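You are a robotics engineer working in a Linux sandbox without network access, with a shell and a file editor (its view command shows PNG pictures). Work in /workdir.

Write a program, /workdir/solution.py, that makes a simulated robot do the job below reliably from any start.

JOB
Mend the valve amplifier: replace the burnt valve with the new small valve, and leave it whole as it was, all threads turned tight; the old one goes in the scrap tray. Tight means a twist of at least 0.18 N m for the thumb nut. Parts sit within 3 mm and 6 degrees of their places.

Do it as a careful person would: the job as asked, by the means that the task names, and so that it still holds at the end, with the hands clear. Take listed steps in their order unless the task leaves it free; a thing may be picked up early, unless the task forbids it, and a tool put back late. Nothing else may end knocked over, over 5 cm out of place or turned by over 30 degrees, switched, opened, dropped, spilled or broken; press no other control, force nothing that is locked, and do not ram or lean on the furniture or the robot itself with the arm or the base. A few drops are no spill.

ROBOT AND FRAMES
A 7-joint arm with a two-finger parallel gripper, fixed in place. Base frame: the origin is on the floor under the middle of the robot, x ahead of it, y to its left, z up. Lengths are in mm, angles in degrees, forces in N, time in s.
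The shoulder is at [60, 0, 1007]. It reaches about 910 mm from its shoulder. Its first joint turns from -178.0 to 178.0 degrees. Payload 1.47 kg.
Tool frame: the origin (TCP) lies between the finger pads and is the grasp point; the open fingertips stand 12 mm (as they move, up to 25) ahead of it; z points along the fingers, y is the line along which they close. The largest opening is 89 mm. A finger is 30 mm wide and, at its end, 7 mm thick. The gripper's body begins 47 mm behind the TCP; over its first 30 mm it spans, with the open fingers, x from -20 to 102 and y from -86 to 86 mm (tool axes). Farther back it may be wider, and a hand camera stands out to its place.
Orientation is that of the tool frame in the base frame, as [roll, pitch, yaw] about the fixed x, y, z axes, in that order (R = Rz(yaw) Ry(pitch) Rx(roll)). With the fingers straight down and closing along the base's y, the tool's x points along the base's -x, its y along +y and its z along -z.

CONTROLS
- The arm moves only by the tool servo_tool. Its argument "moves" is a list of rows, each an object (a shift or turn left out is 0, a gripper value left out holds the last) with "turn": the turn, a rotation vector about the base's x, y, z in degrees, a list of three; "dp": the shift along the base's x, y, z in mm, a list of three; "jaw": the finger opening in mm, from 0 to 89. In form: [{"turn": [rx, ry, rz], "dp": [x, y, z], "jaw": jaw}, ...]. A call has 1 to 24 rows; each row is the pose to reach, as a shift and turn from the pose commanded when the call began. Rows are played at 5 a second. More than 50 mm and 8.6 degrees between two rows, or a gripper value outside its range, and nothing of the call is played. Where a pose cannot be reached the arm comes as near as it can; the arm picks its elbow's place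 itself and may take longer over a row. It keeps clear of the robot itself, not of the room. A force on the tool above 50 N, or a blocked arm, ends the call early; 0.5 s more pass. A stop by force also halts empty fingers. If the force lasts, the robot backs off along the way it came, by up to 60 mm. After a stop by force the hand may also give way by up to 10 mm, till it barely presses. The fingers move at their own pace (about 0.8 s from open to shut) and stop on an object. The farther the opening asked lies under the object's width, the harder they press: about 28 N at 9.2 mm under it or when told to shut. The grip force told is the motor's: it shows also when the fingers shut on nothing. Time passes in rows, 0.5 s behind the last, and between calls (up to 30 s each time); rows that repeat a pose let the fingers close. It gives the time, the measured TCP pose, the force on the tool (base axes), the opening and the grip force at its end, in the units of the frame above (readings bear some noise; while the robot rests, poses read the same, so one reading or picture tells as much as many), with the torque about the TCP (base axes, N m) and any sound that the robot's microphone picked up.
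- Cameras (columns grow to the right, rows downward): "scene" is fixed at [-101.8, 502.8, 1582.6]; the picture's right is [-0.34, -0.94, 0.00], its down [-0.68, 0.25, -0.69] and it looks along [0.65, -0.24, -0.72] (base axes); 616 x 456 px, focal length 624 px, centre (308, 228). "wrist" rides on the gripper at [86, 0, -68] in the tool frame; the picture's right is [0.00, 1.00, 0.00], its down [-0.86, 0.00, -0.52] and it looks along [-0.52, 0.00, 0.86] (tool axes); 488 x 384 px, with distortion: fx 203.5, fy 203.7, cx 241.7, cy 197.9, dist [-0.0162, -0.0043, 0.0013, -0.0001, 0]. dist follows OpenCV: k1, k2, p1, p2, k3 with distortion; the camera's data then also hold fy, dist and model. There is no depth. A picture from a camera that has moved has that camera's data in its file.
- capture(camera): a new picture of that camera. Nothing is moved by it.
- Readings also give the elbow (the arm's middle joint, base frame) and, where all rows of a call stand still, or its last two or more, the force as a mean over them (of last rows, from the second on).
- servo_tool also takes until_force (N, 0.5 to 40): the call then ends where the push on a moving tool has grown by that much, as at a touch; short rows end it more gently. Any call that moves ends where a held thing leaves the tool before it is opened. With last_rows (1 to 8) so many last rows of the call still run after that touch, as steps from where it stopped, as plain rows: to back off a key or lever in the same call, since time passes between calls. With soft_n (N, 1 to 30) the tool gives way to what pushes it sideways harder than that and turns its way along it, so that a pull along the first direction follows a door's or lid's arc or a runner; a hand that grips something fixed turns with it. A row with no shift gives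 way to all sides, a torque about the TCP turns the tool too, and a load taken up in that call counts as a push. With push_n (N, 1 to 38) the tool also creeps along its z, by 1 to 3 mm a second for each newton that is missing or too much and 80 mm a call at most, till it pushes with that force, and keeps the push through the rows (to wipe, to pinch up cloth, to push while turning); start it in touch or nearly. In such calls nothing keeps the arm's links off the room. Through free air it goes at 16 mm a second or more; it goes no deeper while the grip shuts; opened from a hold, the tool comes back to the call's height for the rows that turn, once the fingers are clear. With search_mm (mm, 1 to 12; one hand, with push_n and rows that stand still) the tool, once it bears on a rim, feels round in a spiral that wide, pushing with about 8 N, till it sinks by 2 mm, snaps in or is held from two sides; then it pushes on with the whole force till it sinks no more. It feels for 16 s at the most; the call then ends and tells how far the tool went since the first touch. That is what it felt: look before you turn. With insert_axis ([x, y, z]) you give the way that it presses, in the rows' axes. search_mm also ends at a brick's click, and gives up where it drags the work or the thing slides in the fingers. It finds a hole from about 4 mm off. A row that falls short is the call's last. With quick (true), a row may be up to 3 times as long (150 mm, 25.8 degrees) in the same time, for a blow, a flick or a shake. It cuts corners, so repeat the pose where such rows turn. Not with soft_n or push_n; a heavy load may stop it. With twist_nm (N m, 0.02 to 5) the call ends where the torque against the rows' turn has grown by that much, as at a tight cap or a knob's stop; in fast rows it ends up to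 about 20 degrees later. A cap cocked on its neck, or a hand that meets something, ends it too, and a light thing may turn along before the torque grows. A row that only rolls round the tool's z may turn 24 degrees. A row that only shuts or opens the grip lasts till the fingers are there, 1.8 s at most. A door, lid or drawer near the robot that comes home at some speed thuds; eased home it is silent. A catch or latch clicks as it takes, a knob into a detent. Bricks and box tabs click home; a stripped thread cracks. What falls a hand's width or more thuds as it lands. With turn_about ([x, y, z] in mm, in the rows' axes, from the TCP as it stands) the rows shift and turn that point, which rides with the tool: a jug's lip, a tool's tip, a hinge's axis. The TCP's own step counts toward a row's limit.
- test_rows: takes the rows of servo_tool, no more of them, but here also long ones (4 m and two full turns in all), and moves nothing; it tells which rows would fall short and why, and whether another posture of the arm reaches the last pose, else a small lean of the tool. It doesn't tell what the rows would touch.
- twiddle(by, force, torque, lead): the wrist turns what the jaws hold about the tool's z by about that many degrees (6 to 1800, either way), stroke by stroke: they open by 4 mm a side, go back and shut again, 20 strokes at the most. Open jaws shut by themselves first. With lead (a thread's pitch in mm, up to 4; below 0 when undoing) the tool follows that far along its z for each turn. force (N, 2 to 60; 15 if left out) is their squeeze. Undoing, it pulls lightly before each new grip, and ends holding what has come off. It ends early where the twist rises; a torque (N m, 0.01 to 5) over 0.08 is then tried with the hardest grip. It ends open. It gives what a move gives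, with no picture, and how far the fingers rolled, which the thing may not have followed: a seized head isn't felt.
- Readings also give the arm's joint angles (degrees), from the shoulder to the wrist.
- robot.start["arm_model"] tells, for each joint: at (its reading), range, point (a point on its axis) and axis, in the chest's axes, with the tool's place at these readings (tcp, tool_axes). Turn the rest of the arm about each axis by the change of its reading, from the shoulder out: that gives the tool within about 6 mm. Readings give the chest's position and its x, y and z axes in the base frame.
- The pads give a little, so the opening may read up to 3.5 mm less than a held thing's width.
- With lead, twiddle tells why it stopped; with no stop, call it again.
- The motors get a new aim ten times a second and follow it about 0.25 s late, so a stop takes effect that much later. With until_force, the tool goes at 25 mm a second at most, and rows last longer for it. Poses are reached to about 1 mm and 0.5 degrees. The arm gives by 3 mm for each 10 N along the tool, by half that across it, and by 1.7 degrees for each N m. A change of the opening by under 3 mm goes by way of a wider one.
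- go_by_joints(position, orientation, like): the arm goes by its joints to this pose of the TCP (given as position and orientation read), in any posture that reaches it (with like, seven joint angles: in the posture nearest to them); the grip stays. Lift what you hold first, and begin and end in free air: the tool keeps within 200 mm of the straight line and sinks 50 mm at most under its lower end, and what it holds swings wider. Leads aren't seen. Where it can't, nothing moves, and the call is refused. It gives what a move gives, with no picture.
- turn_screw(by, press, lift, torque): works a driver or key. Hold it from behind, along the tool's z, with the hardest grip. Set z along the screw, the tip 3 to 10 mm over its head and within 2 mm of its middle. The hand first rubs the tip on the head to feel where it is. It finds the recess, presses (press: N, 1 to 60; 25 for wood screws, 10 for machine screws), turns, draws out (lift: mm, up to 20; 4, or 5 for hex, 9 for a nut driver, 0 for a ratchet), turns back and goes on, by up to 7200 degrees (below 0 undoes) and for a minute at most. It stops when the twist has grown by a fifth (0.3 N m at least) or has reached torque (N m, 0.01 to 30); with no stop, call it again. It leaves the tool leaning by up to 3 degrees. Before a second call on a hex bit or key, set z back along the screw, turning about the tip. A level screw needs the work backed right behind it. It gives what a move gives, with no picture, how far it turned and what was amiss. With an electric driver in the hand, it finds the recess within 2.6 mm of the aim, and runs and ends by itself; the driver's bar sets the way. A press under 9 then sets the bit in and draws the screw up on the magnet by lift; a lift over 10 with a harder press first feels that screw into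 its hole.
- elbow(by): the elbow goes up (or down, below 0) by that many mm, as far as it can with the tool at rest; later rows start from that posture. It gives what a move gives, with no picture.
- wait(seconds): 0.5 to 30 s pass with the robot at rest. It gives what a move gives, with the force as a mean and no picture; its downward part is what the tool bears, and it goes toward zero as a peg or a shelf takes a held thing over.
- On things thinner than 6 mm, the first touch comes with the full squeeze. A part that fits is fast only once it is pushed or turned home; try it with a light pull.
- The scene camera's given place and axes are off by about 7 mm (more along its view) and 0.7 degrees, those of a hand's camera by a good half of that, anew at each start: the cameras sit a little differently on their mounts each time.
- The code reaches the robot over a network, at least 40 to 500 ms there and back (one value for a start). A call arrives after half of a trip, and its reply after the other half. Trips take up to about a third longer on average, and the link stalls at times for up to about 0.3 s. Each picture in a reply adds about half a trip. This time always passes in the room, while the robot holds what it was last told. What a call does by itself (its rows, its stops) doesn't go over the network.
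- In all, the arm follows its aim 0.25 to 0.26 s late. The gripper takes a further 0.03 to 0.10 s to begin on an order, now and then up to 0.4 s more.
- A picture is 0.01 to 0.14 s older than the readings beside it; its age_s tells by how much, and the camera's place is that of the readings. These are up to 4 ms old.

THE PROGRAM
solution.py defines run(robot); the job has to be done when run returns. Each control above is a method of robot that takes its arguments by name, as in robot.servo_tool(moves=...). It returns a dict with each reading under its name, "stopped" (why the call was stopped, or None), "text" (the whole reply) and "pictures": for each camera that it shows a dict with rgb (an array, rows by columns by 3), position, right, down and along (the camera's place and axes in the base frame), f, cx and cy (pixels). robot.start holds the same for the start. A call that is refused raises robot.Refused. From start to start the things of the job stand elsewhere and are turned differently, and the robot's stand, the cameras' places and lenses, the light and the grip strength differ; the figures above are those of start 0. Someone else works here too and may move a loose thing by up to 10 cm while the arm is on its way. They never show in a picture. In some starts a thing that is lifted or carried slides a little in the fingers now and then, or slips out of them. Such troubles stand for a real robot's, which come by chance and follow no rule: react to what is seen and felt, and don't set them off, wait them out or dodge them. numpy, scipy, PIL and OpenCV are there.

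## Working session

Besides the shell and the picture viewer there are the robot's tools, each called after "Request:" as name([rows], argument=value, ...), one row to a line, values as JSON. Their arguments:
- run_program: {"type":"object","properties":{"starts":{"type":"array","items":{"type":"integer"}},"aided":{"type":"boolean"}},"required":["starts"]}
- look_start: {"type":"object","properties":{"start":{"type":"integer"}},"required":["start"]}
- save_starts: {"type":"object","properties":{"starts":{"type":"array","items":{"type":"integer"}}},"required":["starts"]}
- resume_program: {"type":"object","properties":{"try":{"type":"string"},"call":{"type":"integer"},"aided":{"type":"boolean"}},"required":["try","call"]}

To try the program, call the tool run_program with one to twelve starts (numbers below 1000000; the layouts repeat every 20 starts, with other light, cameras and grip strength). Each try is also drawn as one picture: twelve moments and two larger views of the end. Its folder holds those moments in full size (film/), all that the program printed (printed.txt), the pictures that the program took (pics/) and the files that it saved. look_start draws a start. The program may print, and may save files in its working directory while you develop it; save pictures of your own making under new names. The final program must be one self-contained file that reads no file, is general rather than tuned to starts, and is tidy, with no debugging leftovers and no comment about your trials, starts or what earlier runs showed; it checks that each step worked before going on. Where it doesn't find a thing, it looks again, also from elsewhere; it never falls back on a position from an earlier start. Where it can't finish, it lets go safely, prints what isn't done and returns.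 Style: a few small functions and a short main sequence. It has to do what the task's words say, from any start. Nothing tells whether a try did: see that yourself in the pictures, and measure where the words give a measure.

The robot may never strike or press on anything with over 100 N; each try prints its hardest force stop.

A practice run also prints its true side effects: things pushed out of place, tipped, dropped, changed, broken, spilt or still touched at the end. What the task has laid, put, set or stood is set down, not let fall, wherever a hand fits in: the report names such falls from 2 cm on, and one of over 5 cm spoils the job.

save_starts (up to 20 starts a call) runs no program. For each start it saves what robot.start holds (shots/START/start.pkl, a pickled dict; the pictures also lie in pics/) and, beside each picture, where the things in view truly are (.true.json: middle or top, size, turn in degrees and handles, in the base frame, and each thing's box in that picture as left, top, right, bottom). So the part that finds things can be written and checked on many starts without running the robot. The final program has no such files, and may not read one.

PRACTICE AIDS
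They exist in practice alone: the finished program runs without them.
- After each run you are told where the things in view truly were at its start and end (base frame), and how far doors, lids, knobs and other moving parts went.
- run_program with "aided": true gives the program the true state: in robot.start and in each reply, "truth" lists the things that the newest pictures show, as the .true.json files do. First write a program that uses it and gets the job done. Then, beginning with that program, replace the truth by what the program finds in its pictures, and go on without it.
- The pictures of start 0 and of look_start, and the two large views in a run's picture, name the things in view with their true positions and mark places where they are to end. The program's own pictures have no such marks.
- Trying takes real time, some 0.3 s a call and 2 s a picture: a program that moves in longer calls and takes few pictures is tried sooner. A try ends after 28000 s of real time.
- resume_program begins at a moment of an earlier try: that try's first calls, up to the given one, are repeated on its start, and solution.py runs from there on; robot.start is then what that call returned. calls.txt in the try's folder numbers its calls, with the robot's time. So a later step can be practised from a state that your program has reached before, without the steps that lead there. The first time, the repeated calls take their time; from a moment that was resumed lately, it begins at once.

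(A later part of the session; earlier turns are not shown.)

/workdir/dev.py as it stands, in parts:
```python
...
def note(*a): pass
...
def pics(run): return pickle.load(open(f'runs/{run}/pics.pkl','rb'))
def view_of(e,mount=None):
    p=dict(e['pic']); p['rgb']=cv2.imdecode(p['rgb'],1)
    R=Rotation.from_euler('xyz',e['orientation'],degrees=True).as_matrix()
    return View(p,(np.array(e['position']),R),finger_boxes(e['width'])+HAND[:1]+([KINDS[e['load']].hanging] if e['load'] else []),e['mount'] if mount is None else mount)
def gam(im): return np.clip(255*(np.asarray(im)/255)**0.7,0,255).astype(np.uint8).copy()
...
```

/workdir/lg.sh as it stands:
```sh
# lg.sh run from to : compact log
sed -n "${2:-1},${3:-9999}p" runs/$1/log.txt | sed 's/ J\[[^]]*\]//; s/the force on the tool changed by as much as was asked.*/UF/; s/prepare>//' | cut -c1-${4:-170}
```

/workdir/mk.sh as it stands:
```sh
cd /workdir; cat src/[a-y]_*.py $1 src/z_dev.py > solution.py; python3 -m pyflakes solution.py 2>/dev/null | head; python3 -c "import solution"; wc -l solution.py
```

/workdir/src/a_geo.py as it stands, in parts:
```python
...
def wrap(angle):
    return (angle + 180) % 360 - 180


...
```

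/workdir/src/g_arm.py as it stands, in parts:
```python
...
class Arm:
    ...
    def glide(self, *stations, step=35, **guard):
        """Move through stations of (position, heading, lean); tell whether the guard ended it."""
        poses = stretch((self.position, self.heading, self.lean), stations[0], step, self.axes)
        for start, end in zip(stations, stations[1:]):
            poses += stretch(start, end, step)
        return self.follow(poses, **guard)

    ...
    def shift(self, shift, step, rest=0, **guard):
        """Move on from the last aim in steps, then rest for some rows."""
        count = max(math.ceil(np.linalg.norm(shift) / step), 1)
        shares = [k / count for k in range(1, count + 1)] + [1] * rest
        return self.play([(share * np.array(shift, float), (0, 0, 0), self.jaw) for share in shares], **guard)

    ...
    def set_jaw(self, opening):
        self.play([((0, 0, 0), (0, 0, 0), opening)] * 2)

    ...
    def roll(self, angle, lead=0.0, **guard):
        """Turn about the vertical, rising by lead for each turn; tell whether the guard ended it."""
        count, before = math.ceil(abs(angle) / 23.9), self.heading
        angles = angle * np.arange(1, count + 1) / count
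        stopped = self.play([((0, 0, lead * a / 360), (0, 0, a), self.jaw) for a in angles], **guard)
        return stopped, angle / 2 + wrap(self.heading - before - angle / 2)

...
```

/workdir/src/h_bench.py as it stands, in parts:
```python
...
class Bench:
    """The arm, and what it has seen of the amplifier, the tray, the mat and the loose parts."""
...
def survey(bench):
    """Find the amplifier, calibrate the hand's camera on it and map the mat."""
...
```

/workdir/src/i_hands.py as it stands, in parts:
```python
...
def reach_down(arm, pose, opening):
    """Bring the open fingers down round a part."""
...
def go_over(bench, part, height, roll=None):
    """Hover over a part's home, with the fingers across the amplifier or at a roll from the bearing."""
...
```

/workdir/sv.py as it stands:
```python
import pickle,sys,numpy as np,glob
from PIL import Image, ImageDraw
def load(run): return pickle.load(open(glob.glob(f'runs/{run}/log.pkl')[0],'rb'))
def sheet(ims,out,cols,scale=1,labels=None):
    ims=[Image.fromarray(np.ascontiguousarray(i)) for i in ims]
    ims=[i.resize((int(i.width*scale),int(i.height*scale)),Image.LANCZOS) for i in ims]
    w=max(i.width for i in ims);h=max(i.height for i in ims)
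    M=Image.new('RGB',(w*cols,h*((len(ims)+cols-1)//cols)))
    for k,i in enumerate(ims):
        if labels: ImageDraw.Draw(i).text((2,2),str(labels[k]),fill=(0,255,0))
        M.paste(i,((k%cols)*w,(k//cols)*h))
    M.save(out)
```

```bash
cd /workdir && n=$(grep -n "# stroke" runs/028_start12/log.txt | tail -3 | head -1 | cut -d: -f1); grep -h "# stroke" runs/028_start{0,1,12}/log.txt | awk '{print $3,$4,$7}' | tr '\n' ';'; echo; bash lg.sh 028_start12 $((n-2)) $((n+50)) 210 | sed 's/screw_on>//'; grep -ln "twiddle" runs/0*/printed.txt runs/0*/calls.txt 2>/dev/null
```

```text
False 238.2 908.1];False 476.3 907.7];False 714.1 907.1];False 952.3 906.8];False 1190.3 906.1];False 1428.3 905.0];False 1666.5 904.5];False 1904.8 904.1];False 2143.0 903.4];True 2176.7 902.7];False 237.9 908.6];False 476.3 907.4];False 714.7 907.1];False 952.9 906.3];False 1191.2 905.1];False 1429.6 903.8];False 1667.9 903.6];False 1906.3 903.4];False 2144.8 902.5];True 2177.3 902.3];False 238.0 907.7];False 476.1 907.0];False 714.4 906.4];False 952.7 905.3];False 1190.7 905.7];False 1428.8 904.4];False 1666.9 903.9];False 1905.6 902.4];False 2143.8 902.3];True 2181.6 902.4];
370 grip>set_jaw t728 [417.6 478.6 903.0] F[0.19 -0.12 0.14] T0.0 w25.6 
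371 roll t731 [418.9 477.5 902.4] F[-0.20 -3.60 -0.10] T0.07 w25.6 
  # stroke False 1905.6 [418.9 477.5 902.4]
372 release>set_jaw t732 [418.4 478.5 902.8] F[0.06 -0.40 -0.21] T0.01 w42.4 
373 roll t735 [418.6 478.0 902.9] F[-0.40 1.00 -0.30] T0.01 w42.4 
374 grip>set_jaw t736 [418.8 478.3 903.0] F[0.79 1.47 -0.04] T0.02 w25.4 
375 roll t739 [418.2 478.8 902.3] F[-2.00 -4.00 0.80] T0.02 w25.4 
  # stroke False 2143.8 [418.2 478.8 902.3]
376 release>set_jaw t740 [417.6 479.4 902.9] F[-0.67 -0.53 -0.17] T-0.01 w42.3 
377 roll t743 [418.6 478.3 902.6] F[-0.30 -0.30 0.30] T0.0 w42.3 
378 grip>set_jaw t744 [418.6 478.3 902.7] F[-0.13 0.15 -0.02] T0.01 w25.5 
379 roll t746 [418.7 478.2 902.4] F[0.90 0.30 0.40] T-0.16 w25.2 stopped in row 3: the torque grew by the amount asked; the commanded pose is now the measured one
  # stroke True 2181.6 [418.7 478.2 902.4]
380 tighten>release>set_jaw t747 [418.7 478.2 902.4] F[0.16 0.05 -0.32] T0.04 w42.1 
381 tighten>roll t748 [418.3 478.1 902.9] F[0.50 0.10 -0.40] T0.01 w42.1 
382 tighten>twist>shift t749 [417.6 478.3 902.7] F[0.41 0.08 -0.08] T0.0 w42.1 
383 tighten>twist>shift t750 [417.6 478.3 902.7] F[0.18 -0.18 -0.13] T0.0 w42.1 
384 tighten>twist>shift t750 [417.7 478.3 902.7] F[-0.01 0.22 -0.18] T0.02 w42.1 
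385 tighten>twist>shift t751 [417.7 478.3 902.7] F[-0.04 -0.18 0.32] T0.01 w42.1 
386 tighten>grip>set_jaw t753 [418.1 478.5 902.8] F[0.84 0.79 0.02] T-0.08 w25.6 
387 tighten>set_jaw t754 [418.1 478.5 902.8] F[1.79 0.97 -0.01] T-0.1 w25.6 
388 tighten>roll t755 [418.2 479.0 902.2] F[0.50 0.30 0.60] T0.18 w25.3 
389 tighten>twist>shift t756 [418.2 479.0 902.2] F[1.09 0.40 0.43] T-0.01 w25.3 
390 tighten>twist>shift t757 [418.2 479.0 902.2] F[0.51 0.44 0.26] T0.07 w25.3 
391 tighten>twist>shift t758 [418.2 479.0 902.1] F[0.34 0.33 0.39] T-0.11 w25.3 
392 tighten>twist>shift t758 [418.2 479.0 902.1] F[0.25 -0.29 0.45] T0.06 w25.3 
  # twist -0.00
393 tighten>roll t759 [418.2 479.3 902.1] F[1.40 0.70 0.00] T0.41 w25.3 
394 tighten>twist>shift t760 [418.2 479.3 902.1] F[0.51 0.67 0.02] T0.14 w25.3 
395 tighten>twist>shift t761 [418.2 479.3 902.1] F[0.72 0.98 -0.08] T0.27 w25.3 
396 tighten>twist>shift t762 [418.2 479.3 902.1] F[0.22 0.98 0.06] T-0.01 w25.3 
397 tighten>twist>shift t763 [418.2 479.3 902.1] F[0.49 0.86 0.48] T0.17 w25.3 
  # twist 0.14
398 tighten>roll t764 [418.2 479.8 902.1] F[-0.90 0.50 1.50] T0.25 w25.7 
399 tighten>twist>shift t764 [418.3 479.8 902.1] F[-1.50 1.13 2.13] T0.07 w25.7 
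400 tighten>twist>shift t765 [418.3 479.8 902.0] F[-2.31 1.31 2.80] T0.21 w25.7 
401 tighten>twist>shift t766 [418.3 479.7 902.0] F[-2.32 1.45 2.38] T0.13 w25.7 
402 tighten>twist>shift t767 [418.3 479.7 902.0] F[-1.97 1.82 2.53] T0.12 w25.7 
  # twist 0.12
403 tighten>roll t768 [418.6 478.2 901.9] F[-3.00 0.40 1.60] T0.2 w26.0 
404 tighten>twist>shift t769 [418.5 478.2 901.9] F[-3.52 0.16 1.90] T0.07 w26.0 
405 tighten>twist>shift t770 [418.6 478.2 901.9] F[-3.65 -0.03 1.58] T-0.01 w26.0 
406 tighten>twist>shift t771 [418.6 478.2 901.9] F[-3.59 -0.04 1.33] T0.01 w26.0 
407 tighten>twist>shift t772 [418.6 478.2 901.9] F[-3.67 -0.02 1.57] T-0.01 w26.0 
  # twist 0.01
408 tighten>roll t772 [418.5 478.1 901.7] F[-2.50 -1.70 -0.10] T0.11 w25.8 
409 tighten>twist>shift t773 [418.5 478.1 901.7] F[-2.63 -1.27 0.12] T-0.02 w25.8 
410 tighten>twist>shift t774 [418.5 478.1 901.7] F[-2.39 -1.73 0.02] T-0.02 w25.8 
411 tighten>twist>shift t775 [418.5 478.1 901.7] F[-2.59 -2.04 -0.04] T-0.07 w25.8 
412 tighten>twist>shift t776 [418.5 478.1 901.8] F[-2.91 -2.13 -0.01] T-0.13 w25.8 
  # twist -0.07
413 tighten>roll t777 [418.7 478.9 902.0] F[-0.90 0.20 -0.30] T0.31 w25.1 
414 tighten>twist>shift t778 [418.7 478.9 902.0] F[-0.59 0.38 0.29] T0.0 w25.1 
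runs/005_start0/printed.txt
runs/006_start0/printed.txt
runs/005_start0/calls.txt
runs/006_start0/calls.txt
runs/007_start0/calls.txt
```

```bash
cd /workdir && for r in 005 006 007; do echo == $r; grep -n "twiddle" runs/${r}_start0/calls.txt | cut -c1-140 | head -8; done; grep -i -A2 "twiddle" runs/006_start0/printed.txt | cut -c1-330 | head -30; ls runs | head -20 | tr '\n' ' '; tail -30 runs/007_start0/printed.txt | cut -c1-250
```

```text
== 005
40:40 134.9 s twiddle
== 006
40:40 133.4 s twiddle
43:43 208.2 s twiddle
45:45 281.5 s twiddle
== 007
40:40 133.4 s twiddle
43:43 208.2 s twiddle
45:45 238.9 s twiddle
twiddle {'by': -1800, 'lead': -1.0, 'force': 20} -> t: 208.2 | position: [433.1, 435.2, 906.8] | orientation: [179.5, 0.5, -125.9] | wrist_force: [0.4, 0.0, -0.4] | mean force: [0.34, 0.1, 0.13] | ft_torque: [0.02, -0.05, 0.03] | gripper_width: 38.8 | finger_force: 0.0 | joint angles: [9.0, 31.2, 49.3, 96.8, -25.5, 63.5, -168.4]
[{'name': 'thumb nut', 'centre': [432.0, 435.0, 889.0], 'size': [26.0, 26.0, 16.0], 'yaw': -36.0, 'tilt': 0, 'foot_top_z': [881.0, 897.0]}, {'name': 'thumb nut', 'centre': [538.0, 326.0, 884.0], 'size': [26.0, 26.0, 16.0], 'yaw': -46.0, 'tilt': 0, 'foot_top_z': [876.0, 892.0]}]
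twiddle {'by': -1800, 'lead': -1.0, 'force': 20} -> t: 281.5 | position: [432.6, 434.6, 913.3] | orientation: [-179.6, -0.6, 50.4] | wrist_force: [0.2, 0.0, 0.0] | mean force: [0.14, -0.01, -0.03] | ft_torque: [-0.03, -0.02, 0.0] | gripper_width: 38.8 | finger_force: 0.0 | joint angles: [32.5, 22.9, 19.7, 97.5, -8.2, 60.5, 4.3] 
[{'name': 'thumb nut', 'centre': [432.0, 435.0, 890.0], 'size': [26.0, 26.0, 16.0], 'yaw': 141.0, 'tilt': 0, 'foot_top_z': [882.0, 898.0]}, {'name': 'thumb nut', 'centre': [538.0, 326.0, 884.0], 'size': [26.0, 26.0, 16.0], 'yaw': -46.0, 'tilt': 0, 'foot_top_z': [876.0, 892.0]}]
t: 281.5
002_start1 003_start0 004_start8 005_start0 006_start0 007_start0 008_start0 009_start0 010_start0 011_start0 012_start0 013_start0 014_start0 015_start0 017_start0 017_start1 017_start10 017_start11 017_start2 017_start3   move to [432.3 434.8 906. ] jaw None
servo_tool {} -> t: 241.0 | position: [432.7, 434.0, 912.2] | orientation: [179.5, 0.8, -95.2] | wrist_force: [0.5, 1.3, -0.2] | ft_torque: [0.15, 0.05, 0.03] | gripper_width: 26.0 | finger_force: 27.8 | joint angles: [-3.9, 84.7, 107.3, 91.6, -83.6,
Traceback (most recent call last):
  File "solution.py", line 81, in run
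    a.move([432.3,434.8,906],down(44))
    ~~~~~~^^^^^^^^^^^^^^^^^^^^^^^^^^^^
  File "solution.py", line 60, in move
    if not kw: raise Fail('move')
               ^^^^^^^^^^^^^^^^^^
<run_path>.Fail: move
```

```bash
cd /workdir && cat > x1.py <<'EOF'

def run(robot):
    bench = Bench(robot); arm = bench.arm; nut = bench.nuts[0]
    def yaw():
        r = robot.capture(camera='wrist')
        return [t['yaw'] for t in r['truth'] if t['name'] == 'thumb nut' and t['centre'][2] > 870]
    def tq(n=10):
        v = []
        for _ in range(n):
            arm.shift((0, 0, 0), 1); v.append(arm.reply['ft_torque'][2])
        return np.mean(v), np.std(v)
    arm.jaw = 14.4; note('seat', yaw(), arm.heading)
    arm.set_jaw(42); note('open', yaw(), tq(4))
    arm.set_jaw(0); note('shut', yaw(), tq())
    for k in range(8):
        arm.roll(-5); note('A', arm.heading, arm.reply['ft_torque'][2], yaw(), tq(6), arm.width)
    arm.set_jaw(42); note('open', yaw())
    arm.roll(40)
    for torque in (0.2, 0.3, 0.45):
        arm.reply = robot.twiddle(by=90, lead=1.0, torque=torque, force=30); note('twiddle', torque, yaw(), arm.heading, arm.reply['text'].split('\n')[-3:])
    arm.set_jaw(0)
    for k in range(14):
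        arm.roll(5); note('U', arm.heading, arm.reply['ft_torque'][2], yaw(), tq(6), arm.width)
EOF
bash mk.sh x1.py
```

```text
1373 solution.py
```

Request:
resume_program(try="028_start12", call=379, aided=true)

```text
start 12: the program ran to its end; ended at 905 s after 205 calls; force stops 0; side effects: none; picture: runs/029_start12/film.png
truly, at the start (base frame, mm): valve amplifier middle [499.0, 490.0, 819.0], turned -12.0 degrees; valve cage middle [493.0, 462.0, 838.0], turned -12.0 degrees; tall valve middle [493.0, 462.0, 838.0], turned -12.0 degrees; tall valve middle [532.0, 454.0, 838.0], turned -12.0 degrees; small valve middle [411.0, 726.0, 777.0], turned 61.0 degrees; shield can middle [454.0, 471.0, 833.0], turned -12.0 degrees; thumb nut middle [419.0, 479.0, 884.0], turned -12.0 degrees; thumb nut middle [567.0, 446.0, 884.0], turned -12.0 degrees; scrap top [666.0, 319.0, 754.0], turned -40.0 degrees
truly, at the end (base frame, mm): valve amplifier middle [495.0, 507.0, 819.0], turned -22.0 degrees; valve cage middle [480.0, 487.0, 849.0], turned -23.0 degrees; thumb nut middle [296.0, 480.0, 758.0], turned 100.0 degrees; thumb nut middle [532.0, 244.0, 758.0], turned 68.0 degrees; burnt valve middle [666.0, 318.0, 781.0], turned 28.0 degrees; valve holder middle [317.0, 611.0, 762.0], turned -73.0 degrees; amplifier leaflet middle [639.0, 696.0, 883.0], turned -45.0 degrees; scrap tray middle [666.0, 319.0, 764.0], turned -40.0 degrees
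```

```bash
cd /workdir && bash lg.sh 029_start12 1 900 420 | grep "#\|^[0-9]*  t"; grep -h "^30[0-9] .*PIC\|^31[0-9] .*PIC\|^32[0-9] .*PIC" runs/028_start12/log.txt | grep -o "^[0-9]* [a-z_>]*\|nut\[[^]]*\]" | tr '\n' ' '
```

```text
  # seat [] 30.1
  # open [] [-0.01 0.02]
  # shut [] [0.00 0.01]
  # A 25.3 0.00 [] [-0.01 0.02] 0.10
  # A 20.4 -0.02 [] [0.02 0.02] 0.10
  # A 15.0 -0.04 [] [-0.01 0.01] 0.10
  # A 10.2 0.01 [] [-0.01 0.02] 0.10
  # A 5.30 -0.02 [] [-0.01 0.03] 0.10
  # A 0.40 0.00 [] [-0.02 0.01] 0.10
  # A -5.00 0.02 [] [-0.01 0.02] 0.10
  # A -9.90 0.01 [] [0.01 0.02] 0.10
  # open []
87  t809 [411.5 477.7 912.1] F[-0.10 0.10 0.05] T0.02 w0.0 fingers rolled: 0.0 | strokes: 0 | stopped: the jaws are shut, and hold nothing
  # twiddle 0.20 [] 30.3 [fingers rolled: 0.0 strokes: 0 stopped: the jaws are shut, and hold nothing]
89  t812 [411.5 477.7 912.1] F[0.06 0.07 -0.03] T-0.03 w0.0 fingers rolled: 0.0 | strokes: 0 | stopped: the jaws are shut, and hold nothing
  # twiddle 0.30 [] 30.3 [fingers rolled: 0.0 strokes: 0 stopped: the jaws are shut, and hold nothing]
91  t814 [411.5 477.7 912.1] F[-0.23 -0.13 0.15] T-0.01 w0.0 fingers rolled: 0.0 | strokes: 0 | stopped: the jaws are shut, and hold nothing
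  # twiddle 0.45 [] 30.3 [fingers rolled: 0.0 strokes: 0 stopped: the jaws are shut, and hold nothing]
  # U 35.2 -0.01 [] [-0.00 0.02] 0.00
  # U 40.1 0.02 [] [-0.01 0.01] 0.00
  # U 45.3 -0.01 [] [0.01 0.01] 0.00
  # U 50.2 0.00 [] [-0.00 0.01] 0.00
  # U 55.2 0.00 [] [-0.01 0.01] 0.00
  # U 60.1 0.02 [] [0.00 0.01] 0.00
  # U 65.5 0.00 [] [0.00 0.02] 0.00
  # U 70.4 0.02 [] [0.01 0.03] 0.00
  # U 75.2 -0.02 [] [0.00 0.01] 0.00
  # U 80.0 -0.01 [] [0.01 0.01] 0.00
  # U 85.3 -0.05 [] [0.01 0.02] 0.00
  # U 90.2 -0.02 [] [-0.00 0.01] 0.00
  # U 95.3 0.02 [] [-0.01 0.02] 0.00
  # U 100.1 0.04 [] [-0.01 0.01] 0.00
303 check_amp>look nut[296 479 758 99 0] nut[532 244 758 69 0] 305 fit>stand_ready>pick>locate>still_there>look nut[296 479 758 99 0] nut[532 244 758 69 0] 310 fit>stand_ready>pick>sag>look nut[296 479 758 99 0] nut[532 244 758 69 0] 318 fit>press_home>touch_down>sag>look nut[296 479 758 99 0] nut[532 244 758 69 0] 324 screw_on>stand_ready>pick>locate>still_there>look nut[296 479 758 99 0] nut[532 244 758 69 0] 
```

```bash
cd /workdir; head -3 runs/028_start12/calls.txt; sed -n '376,382p' runs/028_start12/calls.txt; wc -l runs/028_start12/calls.txt; bash lg.sh 029_start12 1 4 300; ls runs/029_start12 runs/029_start12/film; cat runs/029_start12/printed.txt | head; head -5 runs/029_start12/calls.txt; grep -h "^31[0-9] \|^30[0-9] " runs/028_start12/log.txt | sed 's/ J\[[^]]*\]//' | cut -c1-150
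```

```text
1 3.5 s go_by_joints
2 3.6 s capture
3 6.5 s go_by_joints
376 740.1 s servo_tool
377 742.8 s servo_tool
378 744.2 s servo_tool
379 745.5 s servo_tool
380 747.0 s servo_tool
381 747.9 s servo_tool
382 748.8 s servo_tool
479 runs/028_start12/calls.txt
1 yaw PIC 0 amplifier[495 507 819 -22 0] cage[480 487 849 -23 19] valve[447 495 833 -10 0] nut[296 480 758 100 0] nut[532 244 758 68 0] scrap[666 319 754 -40 0] holder[317 611 762 -73 0] leaflet[639 696 883 -45 0] tray[666 319 764 -40 0]
  # seat [] 30.1
2 set_jaw t738 [412.3 476.1 910.3] F[-0.43 -3.23 -0.68] T0.03 w41.8 
3 yaw PIC 1 amplifier[495 507 819 -22 0] cage[480 487 849 -23 19] valve[447 495 833 -10 0] nut[296 480 758 100 0] nut[532 244 758 68 0] scrap[666 319 754 -40 0] holder[317 611 762 -73 0] leaflet[639 696 883 -45 0] tray[666 319 764 -40 0]
runs/029_start12:
calls.txt
film
film.png
log.txt
pics
pics.pkl
printed.txt
solution.py

runs/029_start12/film:
00_0s.png
01_49s.png
02_80s.png
03_115s.png
04_166s.png
05_209s.png
06_293s.png
07_363s.png
08_505s.png
09_703s.png
10_780s.png
11_905s.png
1 3.5 s go_by_joints
2 3.6 s capture
3 6.5 s go_by_joints
4 6.6 s capture
5 10.1 s servo_tool
300 fit>let_go>release>set_jaw t585 [454.0 471.2 855.1] F[0.07 -0.13 0.26] T0.0 w48.2 
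301 fit>let_go>shift t587 [454.1 470.4 891.3] F[-1.70 0.30 0.60] T-0.02 w48.2 
302 check_amp>travel>glide t591 [472.8 374.5 973.8] F[0.40 0.30 0.90] T0.0 w48.2 
303 check_amp>look PIC 41 amplifier[499 490 819 -12 0] cage[169 626 788 125 0] valve[493 462 838 -12 0] valve[532 454 838 -12 0] valve[454 471 832 -1 
304 fit>stand_ready>pick>locate>still_there>travel>glide t595 [169.5 625.5 944.1] F[0.00 0.90 -0.30] T0.02 w48.2 
305 fit>stand_ready>pick>locate>still_there>look PIC 42 amplifier[499 490 819 -12 0] cage[169 626 788 125 0] valve[454 471 832 -1 0] nut[296 479 758 9
306 fit>stand_ready>pick>reach_down>glide t597 [168.9 626.7 945.3] F[0.40 -0.60 -0.10] T-0.02 w68.3 
307 fit>stand_ready>pick>reach_down>glide t603 [168.9 628.8 811.5] F[-0.10 -0.20 0.50] T-0.01 w68.3 
308 fit>stand_ready>pick>reach_down>settle t604 [169.2 626.4 812.4] F[0.70 0.30 0.70] T0.02 w68.3 
309 fit>stand_ready>pick>grip>set_jaw t605 [169.4 626.3 812.6] F[-0.11 -0.52 0.31] T-0.02 w50.1 
310 fit>stand_ready>pick>sag>look PIC 43 amplifier[499 490 819 -12 0] cage[169 626 788 125 0] valve[454 471 832 -1 0] nut[296 479 758 99 0] nut[532 24
311 fit>stand_ready>pick>shift t607 [170.2 626.3 832.8] F[-0.10 0.70 -2.40] T-0.01 w50.1 
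312 fit>go_over>travel>glide t612 [426.1 494.8 974.7] F[0.20 0.20 -2.40] T0.02 w50.1 
313 fit>go_over>travel>glide t614 [495.0 463.3 973.4] F[0.50 -0.40 -1.10] T0.05 w50.1 
314 fit>press_home>touch_down>glide t618 [490.7 461.8 888.5] F[-0.70 -0.10 -2.20] T-0.01 w50.1 
315 fit>press_home>touch_down>settle t619 [492.5 462.7 885.3] F[0.10 0.10 -2.70] T0.0 w50.1 
316 fit>press_home>touch_down>settle t620 [492.8 463.5 886.6] F[0.50 0.40 -1.20] T0.02 w50.1 
317 fit>press_home>touch_down>shift t625 [493.8 463.1 862.9] F[-2.80 0.60 -2.40] T0.01 w50.1 stopped in row 22: the force on the tool changed by as mu
318 fit>press_home>touch_down>sag>look PIC 44 amplifier[499 490 819 -12 0] cage[494 463 838 -12 0] valve[454 471 832 -1 0] nut[296 479 758 99 0] nut[5
319 fit>let_go>feel>shift t626 [493.9 463.4 863.1] F[-0.58 -0.05 -2.37] T0.0 w50.1 
```

View /workdir/runs/029_start12/film.png

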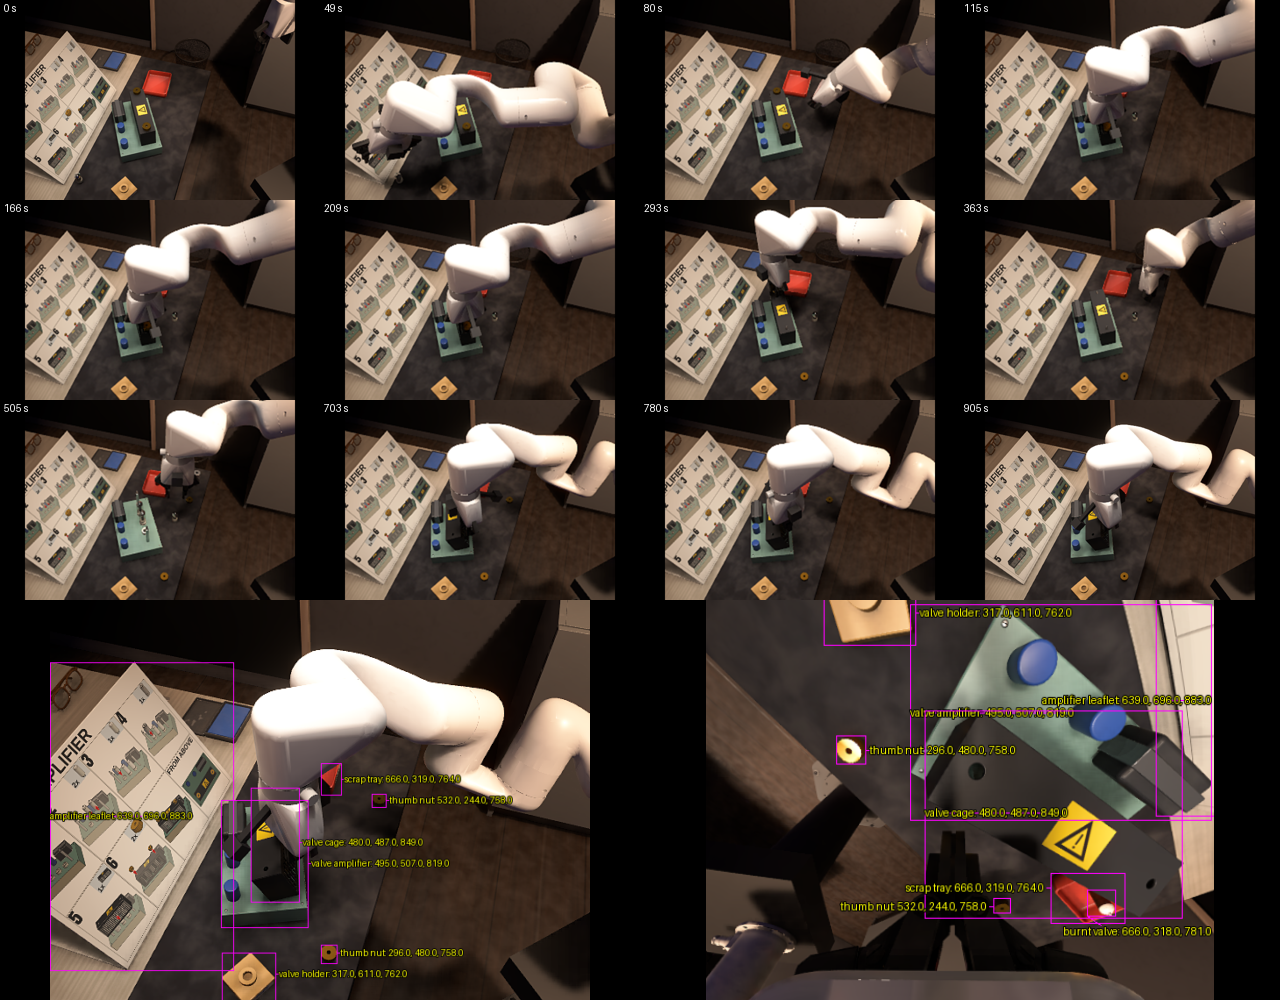

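```bash
cd /workdir && cat > x1.py <<'EOF'

def run(robot):
    bench = Bench(robot); arm = bench.arm; nut = bench.nuts[0]
    survey(bench)
    seat = go_over(bench, nut, 935, 0); reach_down(arm, seat, 42)
    def yaw():
        r = robot.capture(camera='wrist')
        n = min((t for t in r['truth'] if t['name'] == 'thumb nut'), key=lambda t: np.hypot(*(t['centre'][:2] - seat[0][:2])))
        return int(wrap(n['yaw'] - bench.amp[2]))
    def tq(n=6):
        v = []
        for _ in range(n):
            arm.shift((0, 0, 0), 1); v.append(arm.reply['ft_torque'][2])
        return np.mean(v), np.std(v)
    def undo():
        arm.set_jaw(0); out = []
        for k in range(8):
            arm.roll(5); out.append(arm.reply['ft_torque'][2])
        note('undo', out); arm.roll(20); arm.set_jaw(42); note('yaw', yaw()); arm.roll(wrap(seat[1] - arm.heading))
    note('yaw', yaw()); undo()
    arm.roll(60); arm.set_jaw(0); note('guard', arm.roll(-120, twist_nm=0.12), yaw(), arm.reply['ft_torque'][2])
    for k in range(8):
        arm.roll(-5); note('A', arm.reply['ft_torque'][2], yaw(), tq(), arm.width, arm.reply['finger_force'])
    arm.set_jaw(42); note('yaw', yaw()); arm.roll(wrap(seat[1] - arm.heading)); undo()
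    for torque in (0.22, 0.35):
        arm.reply = robot.twiddle(by=150, lead=1.0, torque=torque, force=30); note('twiddle', torque, yaw(), arm.heading - seat[1], arm.reply['text'].split('\n')[-3:])
        arm.jaw = 42; arm.glide(seat); undo()
    arm.roll(60); arm.set_jaw(0); note('guard', arm.roll(-140, twist_nm=0.3), yaw(), arm.reply['ft_torque'][2])
    arm.set_jaw(42); note('yaw', yaw()); arm.roll(wrap(seat[1] - arm.heading)); undo()
EOF
bash mk.sh x1.py
```

```text
1379 solution.py
```

Request:
run_program(starts=[12,1], aided=true)

```text
start 12: the program ran to its end; ended at 204 s after 168 calls; force stops 0; side effects: none; picture: runs/030_start12/film.png
truly, at the start (base frame, mm): valve amplifier middle [499.0, 490.0, 819.0], turned -12.0 degrees; valve cage middle [493.0, 462.0, 838.0], turned -12.0 degrees; tall valve middle [493.0, 462.0, 838.0], turned -12.0 degrees; tall valve middle [532.0, 454.0, 838.0], turned -12.0 degrees; small valve middle [411.0, 726.0, 777.0], turned 61.0 degrees; shield can middle [454.0, 471.0, 833.0], turned -12.0 degrees; thumb nut middle [419.0, 479.0, 884.0], turned -12.0 degrees; thumb nut middle [567.0, 446.0, 884.0], turned -12.0 degrees; scrap top [666.0, 319.0, 754.0], turned -40.0 degrees
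truly, at the end (base frame, mm): valve amplifier middle [499.0, 490.0, 819.0], turned -12.0 degrees; valve cage middle [493.0, 462.0, 838.0], turned -12.0 degrees; tall valve middle [493.0, 462.0, 838.0], turned -12.0 degrees; tall valve middle [532.0, 454.0, 838.0], turned -12.0 degrees; small valve middle [411.0, 726.0, 777.0], turned 61.0 degrees; shield can middle [454.0, 471.0, 833.0], turned -12.0 degrees; thumb nut middle [419.0, 479.0, 884.0], turned 5.0 degrees; thumb nut middle [567.0, 446.0, 884.0], turned -12.0 degrees; valve holder middle [317.0, 611.0, 762.0], turned -73.0 degrees; amplifier leaflet middle [639.0, 696.0, 883.0], turned -45.0 degrees; scrap tray middle [666.0, 319.0, 764.0], turned -40.0 degrees

start 1: the program ran to its end; ended at 207 s after 169 calls; force stops 0; side effects: none; picture: runs/030_start1/film.png
truly, at the start (base frame, mm): valve amplifier middle [418.0, 350.0, 819.0], turned -52.0 degrees; valve cage middle [396.0, 333.0, 838.0], turned -52.0 degrees; small valve middle [519.0, 475.0, 777.0], turned 48.0 degrees; thumb nut middle [349.0, 392.0, 884.0], turned -52.0 degrees; thumb nut middle [443.0, 273.0, 884.0], turned -52.0 degrees; scrap top [572.0, 187.0, 754.0], turned -84.0 degrees; valve holder middle [454.0, 521.0, 762.0], turned -24.0 degrees; amplifier leaflet middle [603.0, 590.0, 883.0], turned -45.0 degrees
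truly, at the end (base frame, mm): valve amplifier middle [418.0, 350.0, 819.0], turned -52.0 degrees; valve cage middle [396.0, 333.0, 838.0], turned -52.0 degrees; tall valve middle [396.0, 333.0, 838.0], turned -52.0 degrees; small valve middle [519.0, 475.0, 777.0], turned 48.0 degrees; shield can middle [371.0, 364.0, 833.0], turned -52.0 degrees; thumb nut middle [349.0, 392.0, 884.0], turned -23.0 degrees; thumb nut middle [442.0, 273.0, 884.0], turned -52.0 degrees; scrap top [572.0, 187.0, 754.0], turned -84.0 degrees; valve holder middle [454.0, 521.0, 762.0], turned -24.0 degrees; amplifier leaflet middle [603.0, 590.0, 883.0], turned -45.0 degrees; scrap tray middle [572.0, 187.0, 764.0], turned -84.0 degrees
```

```bash
cd /workdir; for s in 12 1; do grep -h "  #" runs/030_start$s/log.txt | cut -c4-200; done
```

```text
 amp [0.10 -0.32 -0.08] 1.00
 yaw 0
 undo [-0.06 0.01 0.00 0.01 0.00 -0.02 0.01 -0.05]
 yaw 59
 guard [True -73.0] -22 -0.11
 A 0.27 -23 [0.12 0.08] 25.1 28.0
 A 0.34 -27 [0.11 0.07] 25.1 27.8
 A 0.38 -30 [0.17 0.09] 25.7 28.1
 A 0.27 -30 [0.07 0.07] 26.1 27.7
 A 0.26 -30 [0.02 0.06] 26.1 28.5
 A 0.13 -30 [-0.02 0.05] 25.6 27.3
 A 0.13 -30 [0.02 0.05] 25.1 28.0
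 A 0.21 -30 [0.09 0.07] 25.1 27.8
 yaw -30
 undo [-0.16 -0.32 -0.27 -0.26 -0.20 -0.11 -0.15 -0.05]
 yaw 16
 twiddle 0.22 -16 -36.5 [fingers rolled: 21.0 strokes: 2 stopped: the twist at the wrist rose to the torque asked for]
 undo [-0.16 -0.06 -0.04 -0.03 -0.01 -0.01 0.01 0.03]
 yaw 43
 twiddle 0.35 -29 209.7 [chest axes: [[1.0, 0.0, 0.0], [0.0, 1.0, 0.0], [0.0, 0.0, 1.0]] fingers rolled: 150.0 strokes: 2]
 undo [-0.13 -0.22 -0.32 -0.34 -0.16 -0.14 -0.04 -0.12]
 yaw 17
 guard [True -50.5] -30 -0.11
 yaw -30
 undo [-0.15 -0.20 -0.40 -0.21 -0.12 -0.15 -0.01 -0.02]
 yaw 17
 amp [-0.12 -0.08 -0.04] 1.00
 yaw 0
 undo [-0.01 -0.03 -0.03 -0.05 -0.02 -0.03 -0.04 -0.06]
 yaw 59
 guard [True -72.7] -12 -0.08
 A 0.21 -17 [0.05 0.07] 25.2 27.9
 A 0.24 -21 [0.08 0.05] 25.2 27.5
 A 0.32 -24 [0.12 0.08] 25.2 27.9
 A 0.40 -27 [0.18 0.04] 25.6 28.2
 A 0.27 -28 [0.05 0.04] 25.6 28.3
 A 0.25 -28 [0.07 0.07] 26.0 28.3
 A 0.19 -28 [0.04 0.08] 26.0 27.8
 A 0.14 -29 [-0.01 0.06] 25.7 27.7
 yaw -28
 undo [-0.34 -0.12 -0.19 -0.08 -0.08 -0.07 0.02 -0.04]
 yaw 29
 twiddle 0.22 -18 -17.7 [fingers rolled: 41.0 strokes: 2 stopped: the twist at the wrist rose to the torque asked for]
 undo [-0.08 -0.16 -0.12 -0.09 -0.04 -0.03 -0.05 -0.07]
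 yaw 32
 twiddle 0.35 -27 -28.6 [fingers rolled: 48.0 strokes: 2 stopped: the twist at the wrist rose to the torque asked for]
 undo [-0.31 -0.21 -0.13 -0.15 -0.10 -0.08 -0.03 -0.02]
 yaw 29
 guard [True -62.8] -30 -0.12
 yaw -30
 undo [-0.29 -0.26 -0.20 -0.17 -0.06 -0.08 -0.05 -0.03]
 yaw 28
```

```bash
cd /workdir && grep -l "crack" runs/0{28,30}*/log.txt; cat > v.py <<'EOF'
from dev import *
ims=[]
for r,k in (('3',0),('10',0),('15',0),('16',0),('16',1),('13',0)):
    P=[e for e in pics('028_start'+r) if e['where'].endswith('still_there>look') and e['position'][2]>935]
    e=P[k]; v=view_of(e); im=gam(v.rgb); print(r,e['n'],e['position'],[(t['centre'],t['yaw'],t['tilt']) for t in e['truth'] if 'cage' in t['name']])
    ims.append(im)
sheet(ims,'view/a.png',3)
EOF
python3 v.py; grep -h "still cage" runs/028_start{3,10,15,16,13}/log.txt; n=$(grep -n "TROUBLE the fingers" runs/028_start16/log.txt | head -1 | cut -d: -f1); bash lg.sh 028_start16 $((n-5)) $((n+1)) 150;  n=$(grep -n "down cage 18" runs/028_start13/log.txt | head -1 | cut -d: -f1); bash lg.sh 028_start13 $((n-13)) $((n+8)) 190
```

```text
3 284 [170.4, 608.2, 947.1] [([213.0, 663.0, 788.0], 94.0, 0)]
10 282 [594.5, 340.2, 944.7] [([596.0, 341.0, 788.0], -117.0, 0)]
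15 273 [186.7, 627.4, 945.1] [([188.0, 627.0, 788.0], 49.0, 0)]
16 269 [88.8, 632.1, 944.8] [([88.0, 633.0, 788.0], 177.0, 0)]
16 274 [89.1, 633.1, 944.2] [([156.0, 667.0, 788.0], 178.0, 0)]
13 307 [159.7, 632.2, 944.2] [([162.0, 630.0, 788.0], -39.0, 0)]
  # still cage [172.3 610.7 750.0 94.6] [126.2 705.5 750.0 106.2] 0.00
  # still cage [595.2 340.4 750.0 62.5] [589.3 338.3 750.0 -27.1] 0.63
  # still cage [188.3 627.0 750.0 48.4] [188.1 634.9 750.0 -41.5] 0.63
  # still cage [89.3 632.4 750.0 -2.65] [89.0 633.4 750.0 -3.15] 1.00
  # still cage [89.3 632.4 750.0 -2.65] [101.3 644.4 750.0 -78.0] 0.00
  # still cage [160.0 631.0 750.0 141.0] [161.3 630.9 750.0 141.3] 1.00
269 fit>stand_ready>pick>locate>still_there>look PIC 37 amplifier[372 427 819 -87 0] cage[88 633 788 177 0] valve[342 466 833 94 1] nut[216 421 758 21
  # still cage [89.3 632.4 750.0 -2.65] [89.0 633.4 750.0 -3.15] 1.00
  # grasp cage [89.3 632.4 750.0 -2.65] [[89.3 632.4 812.0] -2.65 0] 68.0 0
270 fit>stand_ready>pick>reach_down>glide t525 [89.1 631.8 944.9] F[0.80 -0.40 0.10] T-0.03 w68.6 
271 fit>stand_ready>pick>reach_down>glide t530 [90.0 633.8 844.2] F[1.00 -1.00 2.00] T-0.03 w68.6 stopped in row 13: UF
  # TROUBLE the fingers met something on the way down
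272 glide t532 [89.4 632.0 975.3] F[0.00 0.90 0.60] T0.03 w68.6 
  # still cage [160.0 631.0 750.0 141.0] [161.3 630.9 750.0 141.3] 1.00
  # grasp cage [160.0 631.0 750.0 141.0] [[160.0 631.0 812.0] 141.0 0] 68.0 0
308 fit>stand_ready>pick>reach_down>glide t570 [161.4 629.8 943.8] F[0.10 0.00 -0.20] T0.01 w68.4 
309 fit>stand_ready>pick>reach_down>glide t576 [159.9 631.2 812.6] F[0.40 -0.40 -0.20] T-0.04 w68.4 
310 fit>stand_ready>pick>grip>set_jaw t578 [159.5 631.2 812.7] F[0.15 0.09 0.39] T0.0 w50.3 
311 fit>stand_ready>pick>sag>look PIC 44 amplifier[535 457 819 -79 0] cage[162 630 788 -39 0] valve[508 451 838 -79 0] valve[516 412 838 -79 0] valve[500 490 832 -88 0] can[500 490 833 -80 0
312 fit>stand_ready>pick>shift t579 [159.6 631.5 832.8] F[-0.30 -0.80 -2.00] T0.0 w50.3 
313 fit>go_over>travel>glide t584 [507.8 453.6 972.9] F[-0.20 -0.70 -2.40] T-0.01 w50.3 
314 fit>press_home>touch_down>glide t588 [507.3 450.4 888.7] F[-0.80 0.30 -1.30] T0.01 w50.3 
315 fit>press_home>touch_down>settle t588 [507.0 453.6 886.4] F[1.00 0.40 -1.20] T-0.01 w50.3 
316 fit>press_home>touch_down>settle t589 [507.2 452.1 885.7] F[-0.60 -0.30 -2.00] T0.01 w50.3 
317 fit>press_home>touch_down>shift t592 [507.3 451.5 880.4] F[0.60 -1.30 -0.90] T0.0 w50.3 stopped in row 8: UF
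318 fit>press_home>touch_down>sag>look PIC 45 amplifier[535 457 819 -79 0] cage[508 449 852 -78 0] valve[508 451 838 -79 0] valve[516 412 838 -79 0] valve[500 490 832 -88 0] can[500 490 833 
  # down cage 18.4
319 fit>let_go>feel>shift t593 [506.3 451.3 880.8] F[0.22 0.04 -0.29] T0.02 w50.3 
320 fit>let_go>shift t594 [506.3 451.3 880.8] F[0.10 0.23 -0.52] T0.0 w50.3 
321 fit>let_go>release>set_jaw t595 [506.3 451.3 880.9] F[-0.08 0.09 0.02] T0.03 w67.7 
322 fit>let_go>shift t596 [507.1 449.6 915.9] F[0.10 -1.10 0.30] T0.03 w67.7 
323 screw_on>stand_ready>pick>locate>still_there>travel>glide t601 [546.1 256.3 924.5] F[-0.40 0.00 -0.50] T0.03 w67.7 
324 screw_on>stand_ready>pick>locate>still_there>look PIC 46 amplifier[535 457 819 -79 0] cage[507 448 852 -78 0] valve[508 451 838 -79 0] valve[516 412 838 -79 0] valve[500 490 832 -88 0] c
  # still thumb nut [548.0 255.4 750.0 None] [548.5 255.9 750.0 None] 0.63
  # grasp thumb nut [548.0 255.4 750.0 None] [[548.0 255.4 777.0] 27.6 0] 42 0
```

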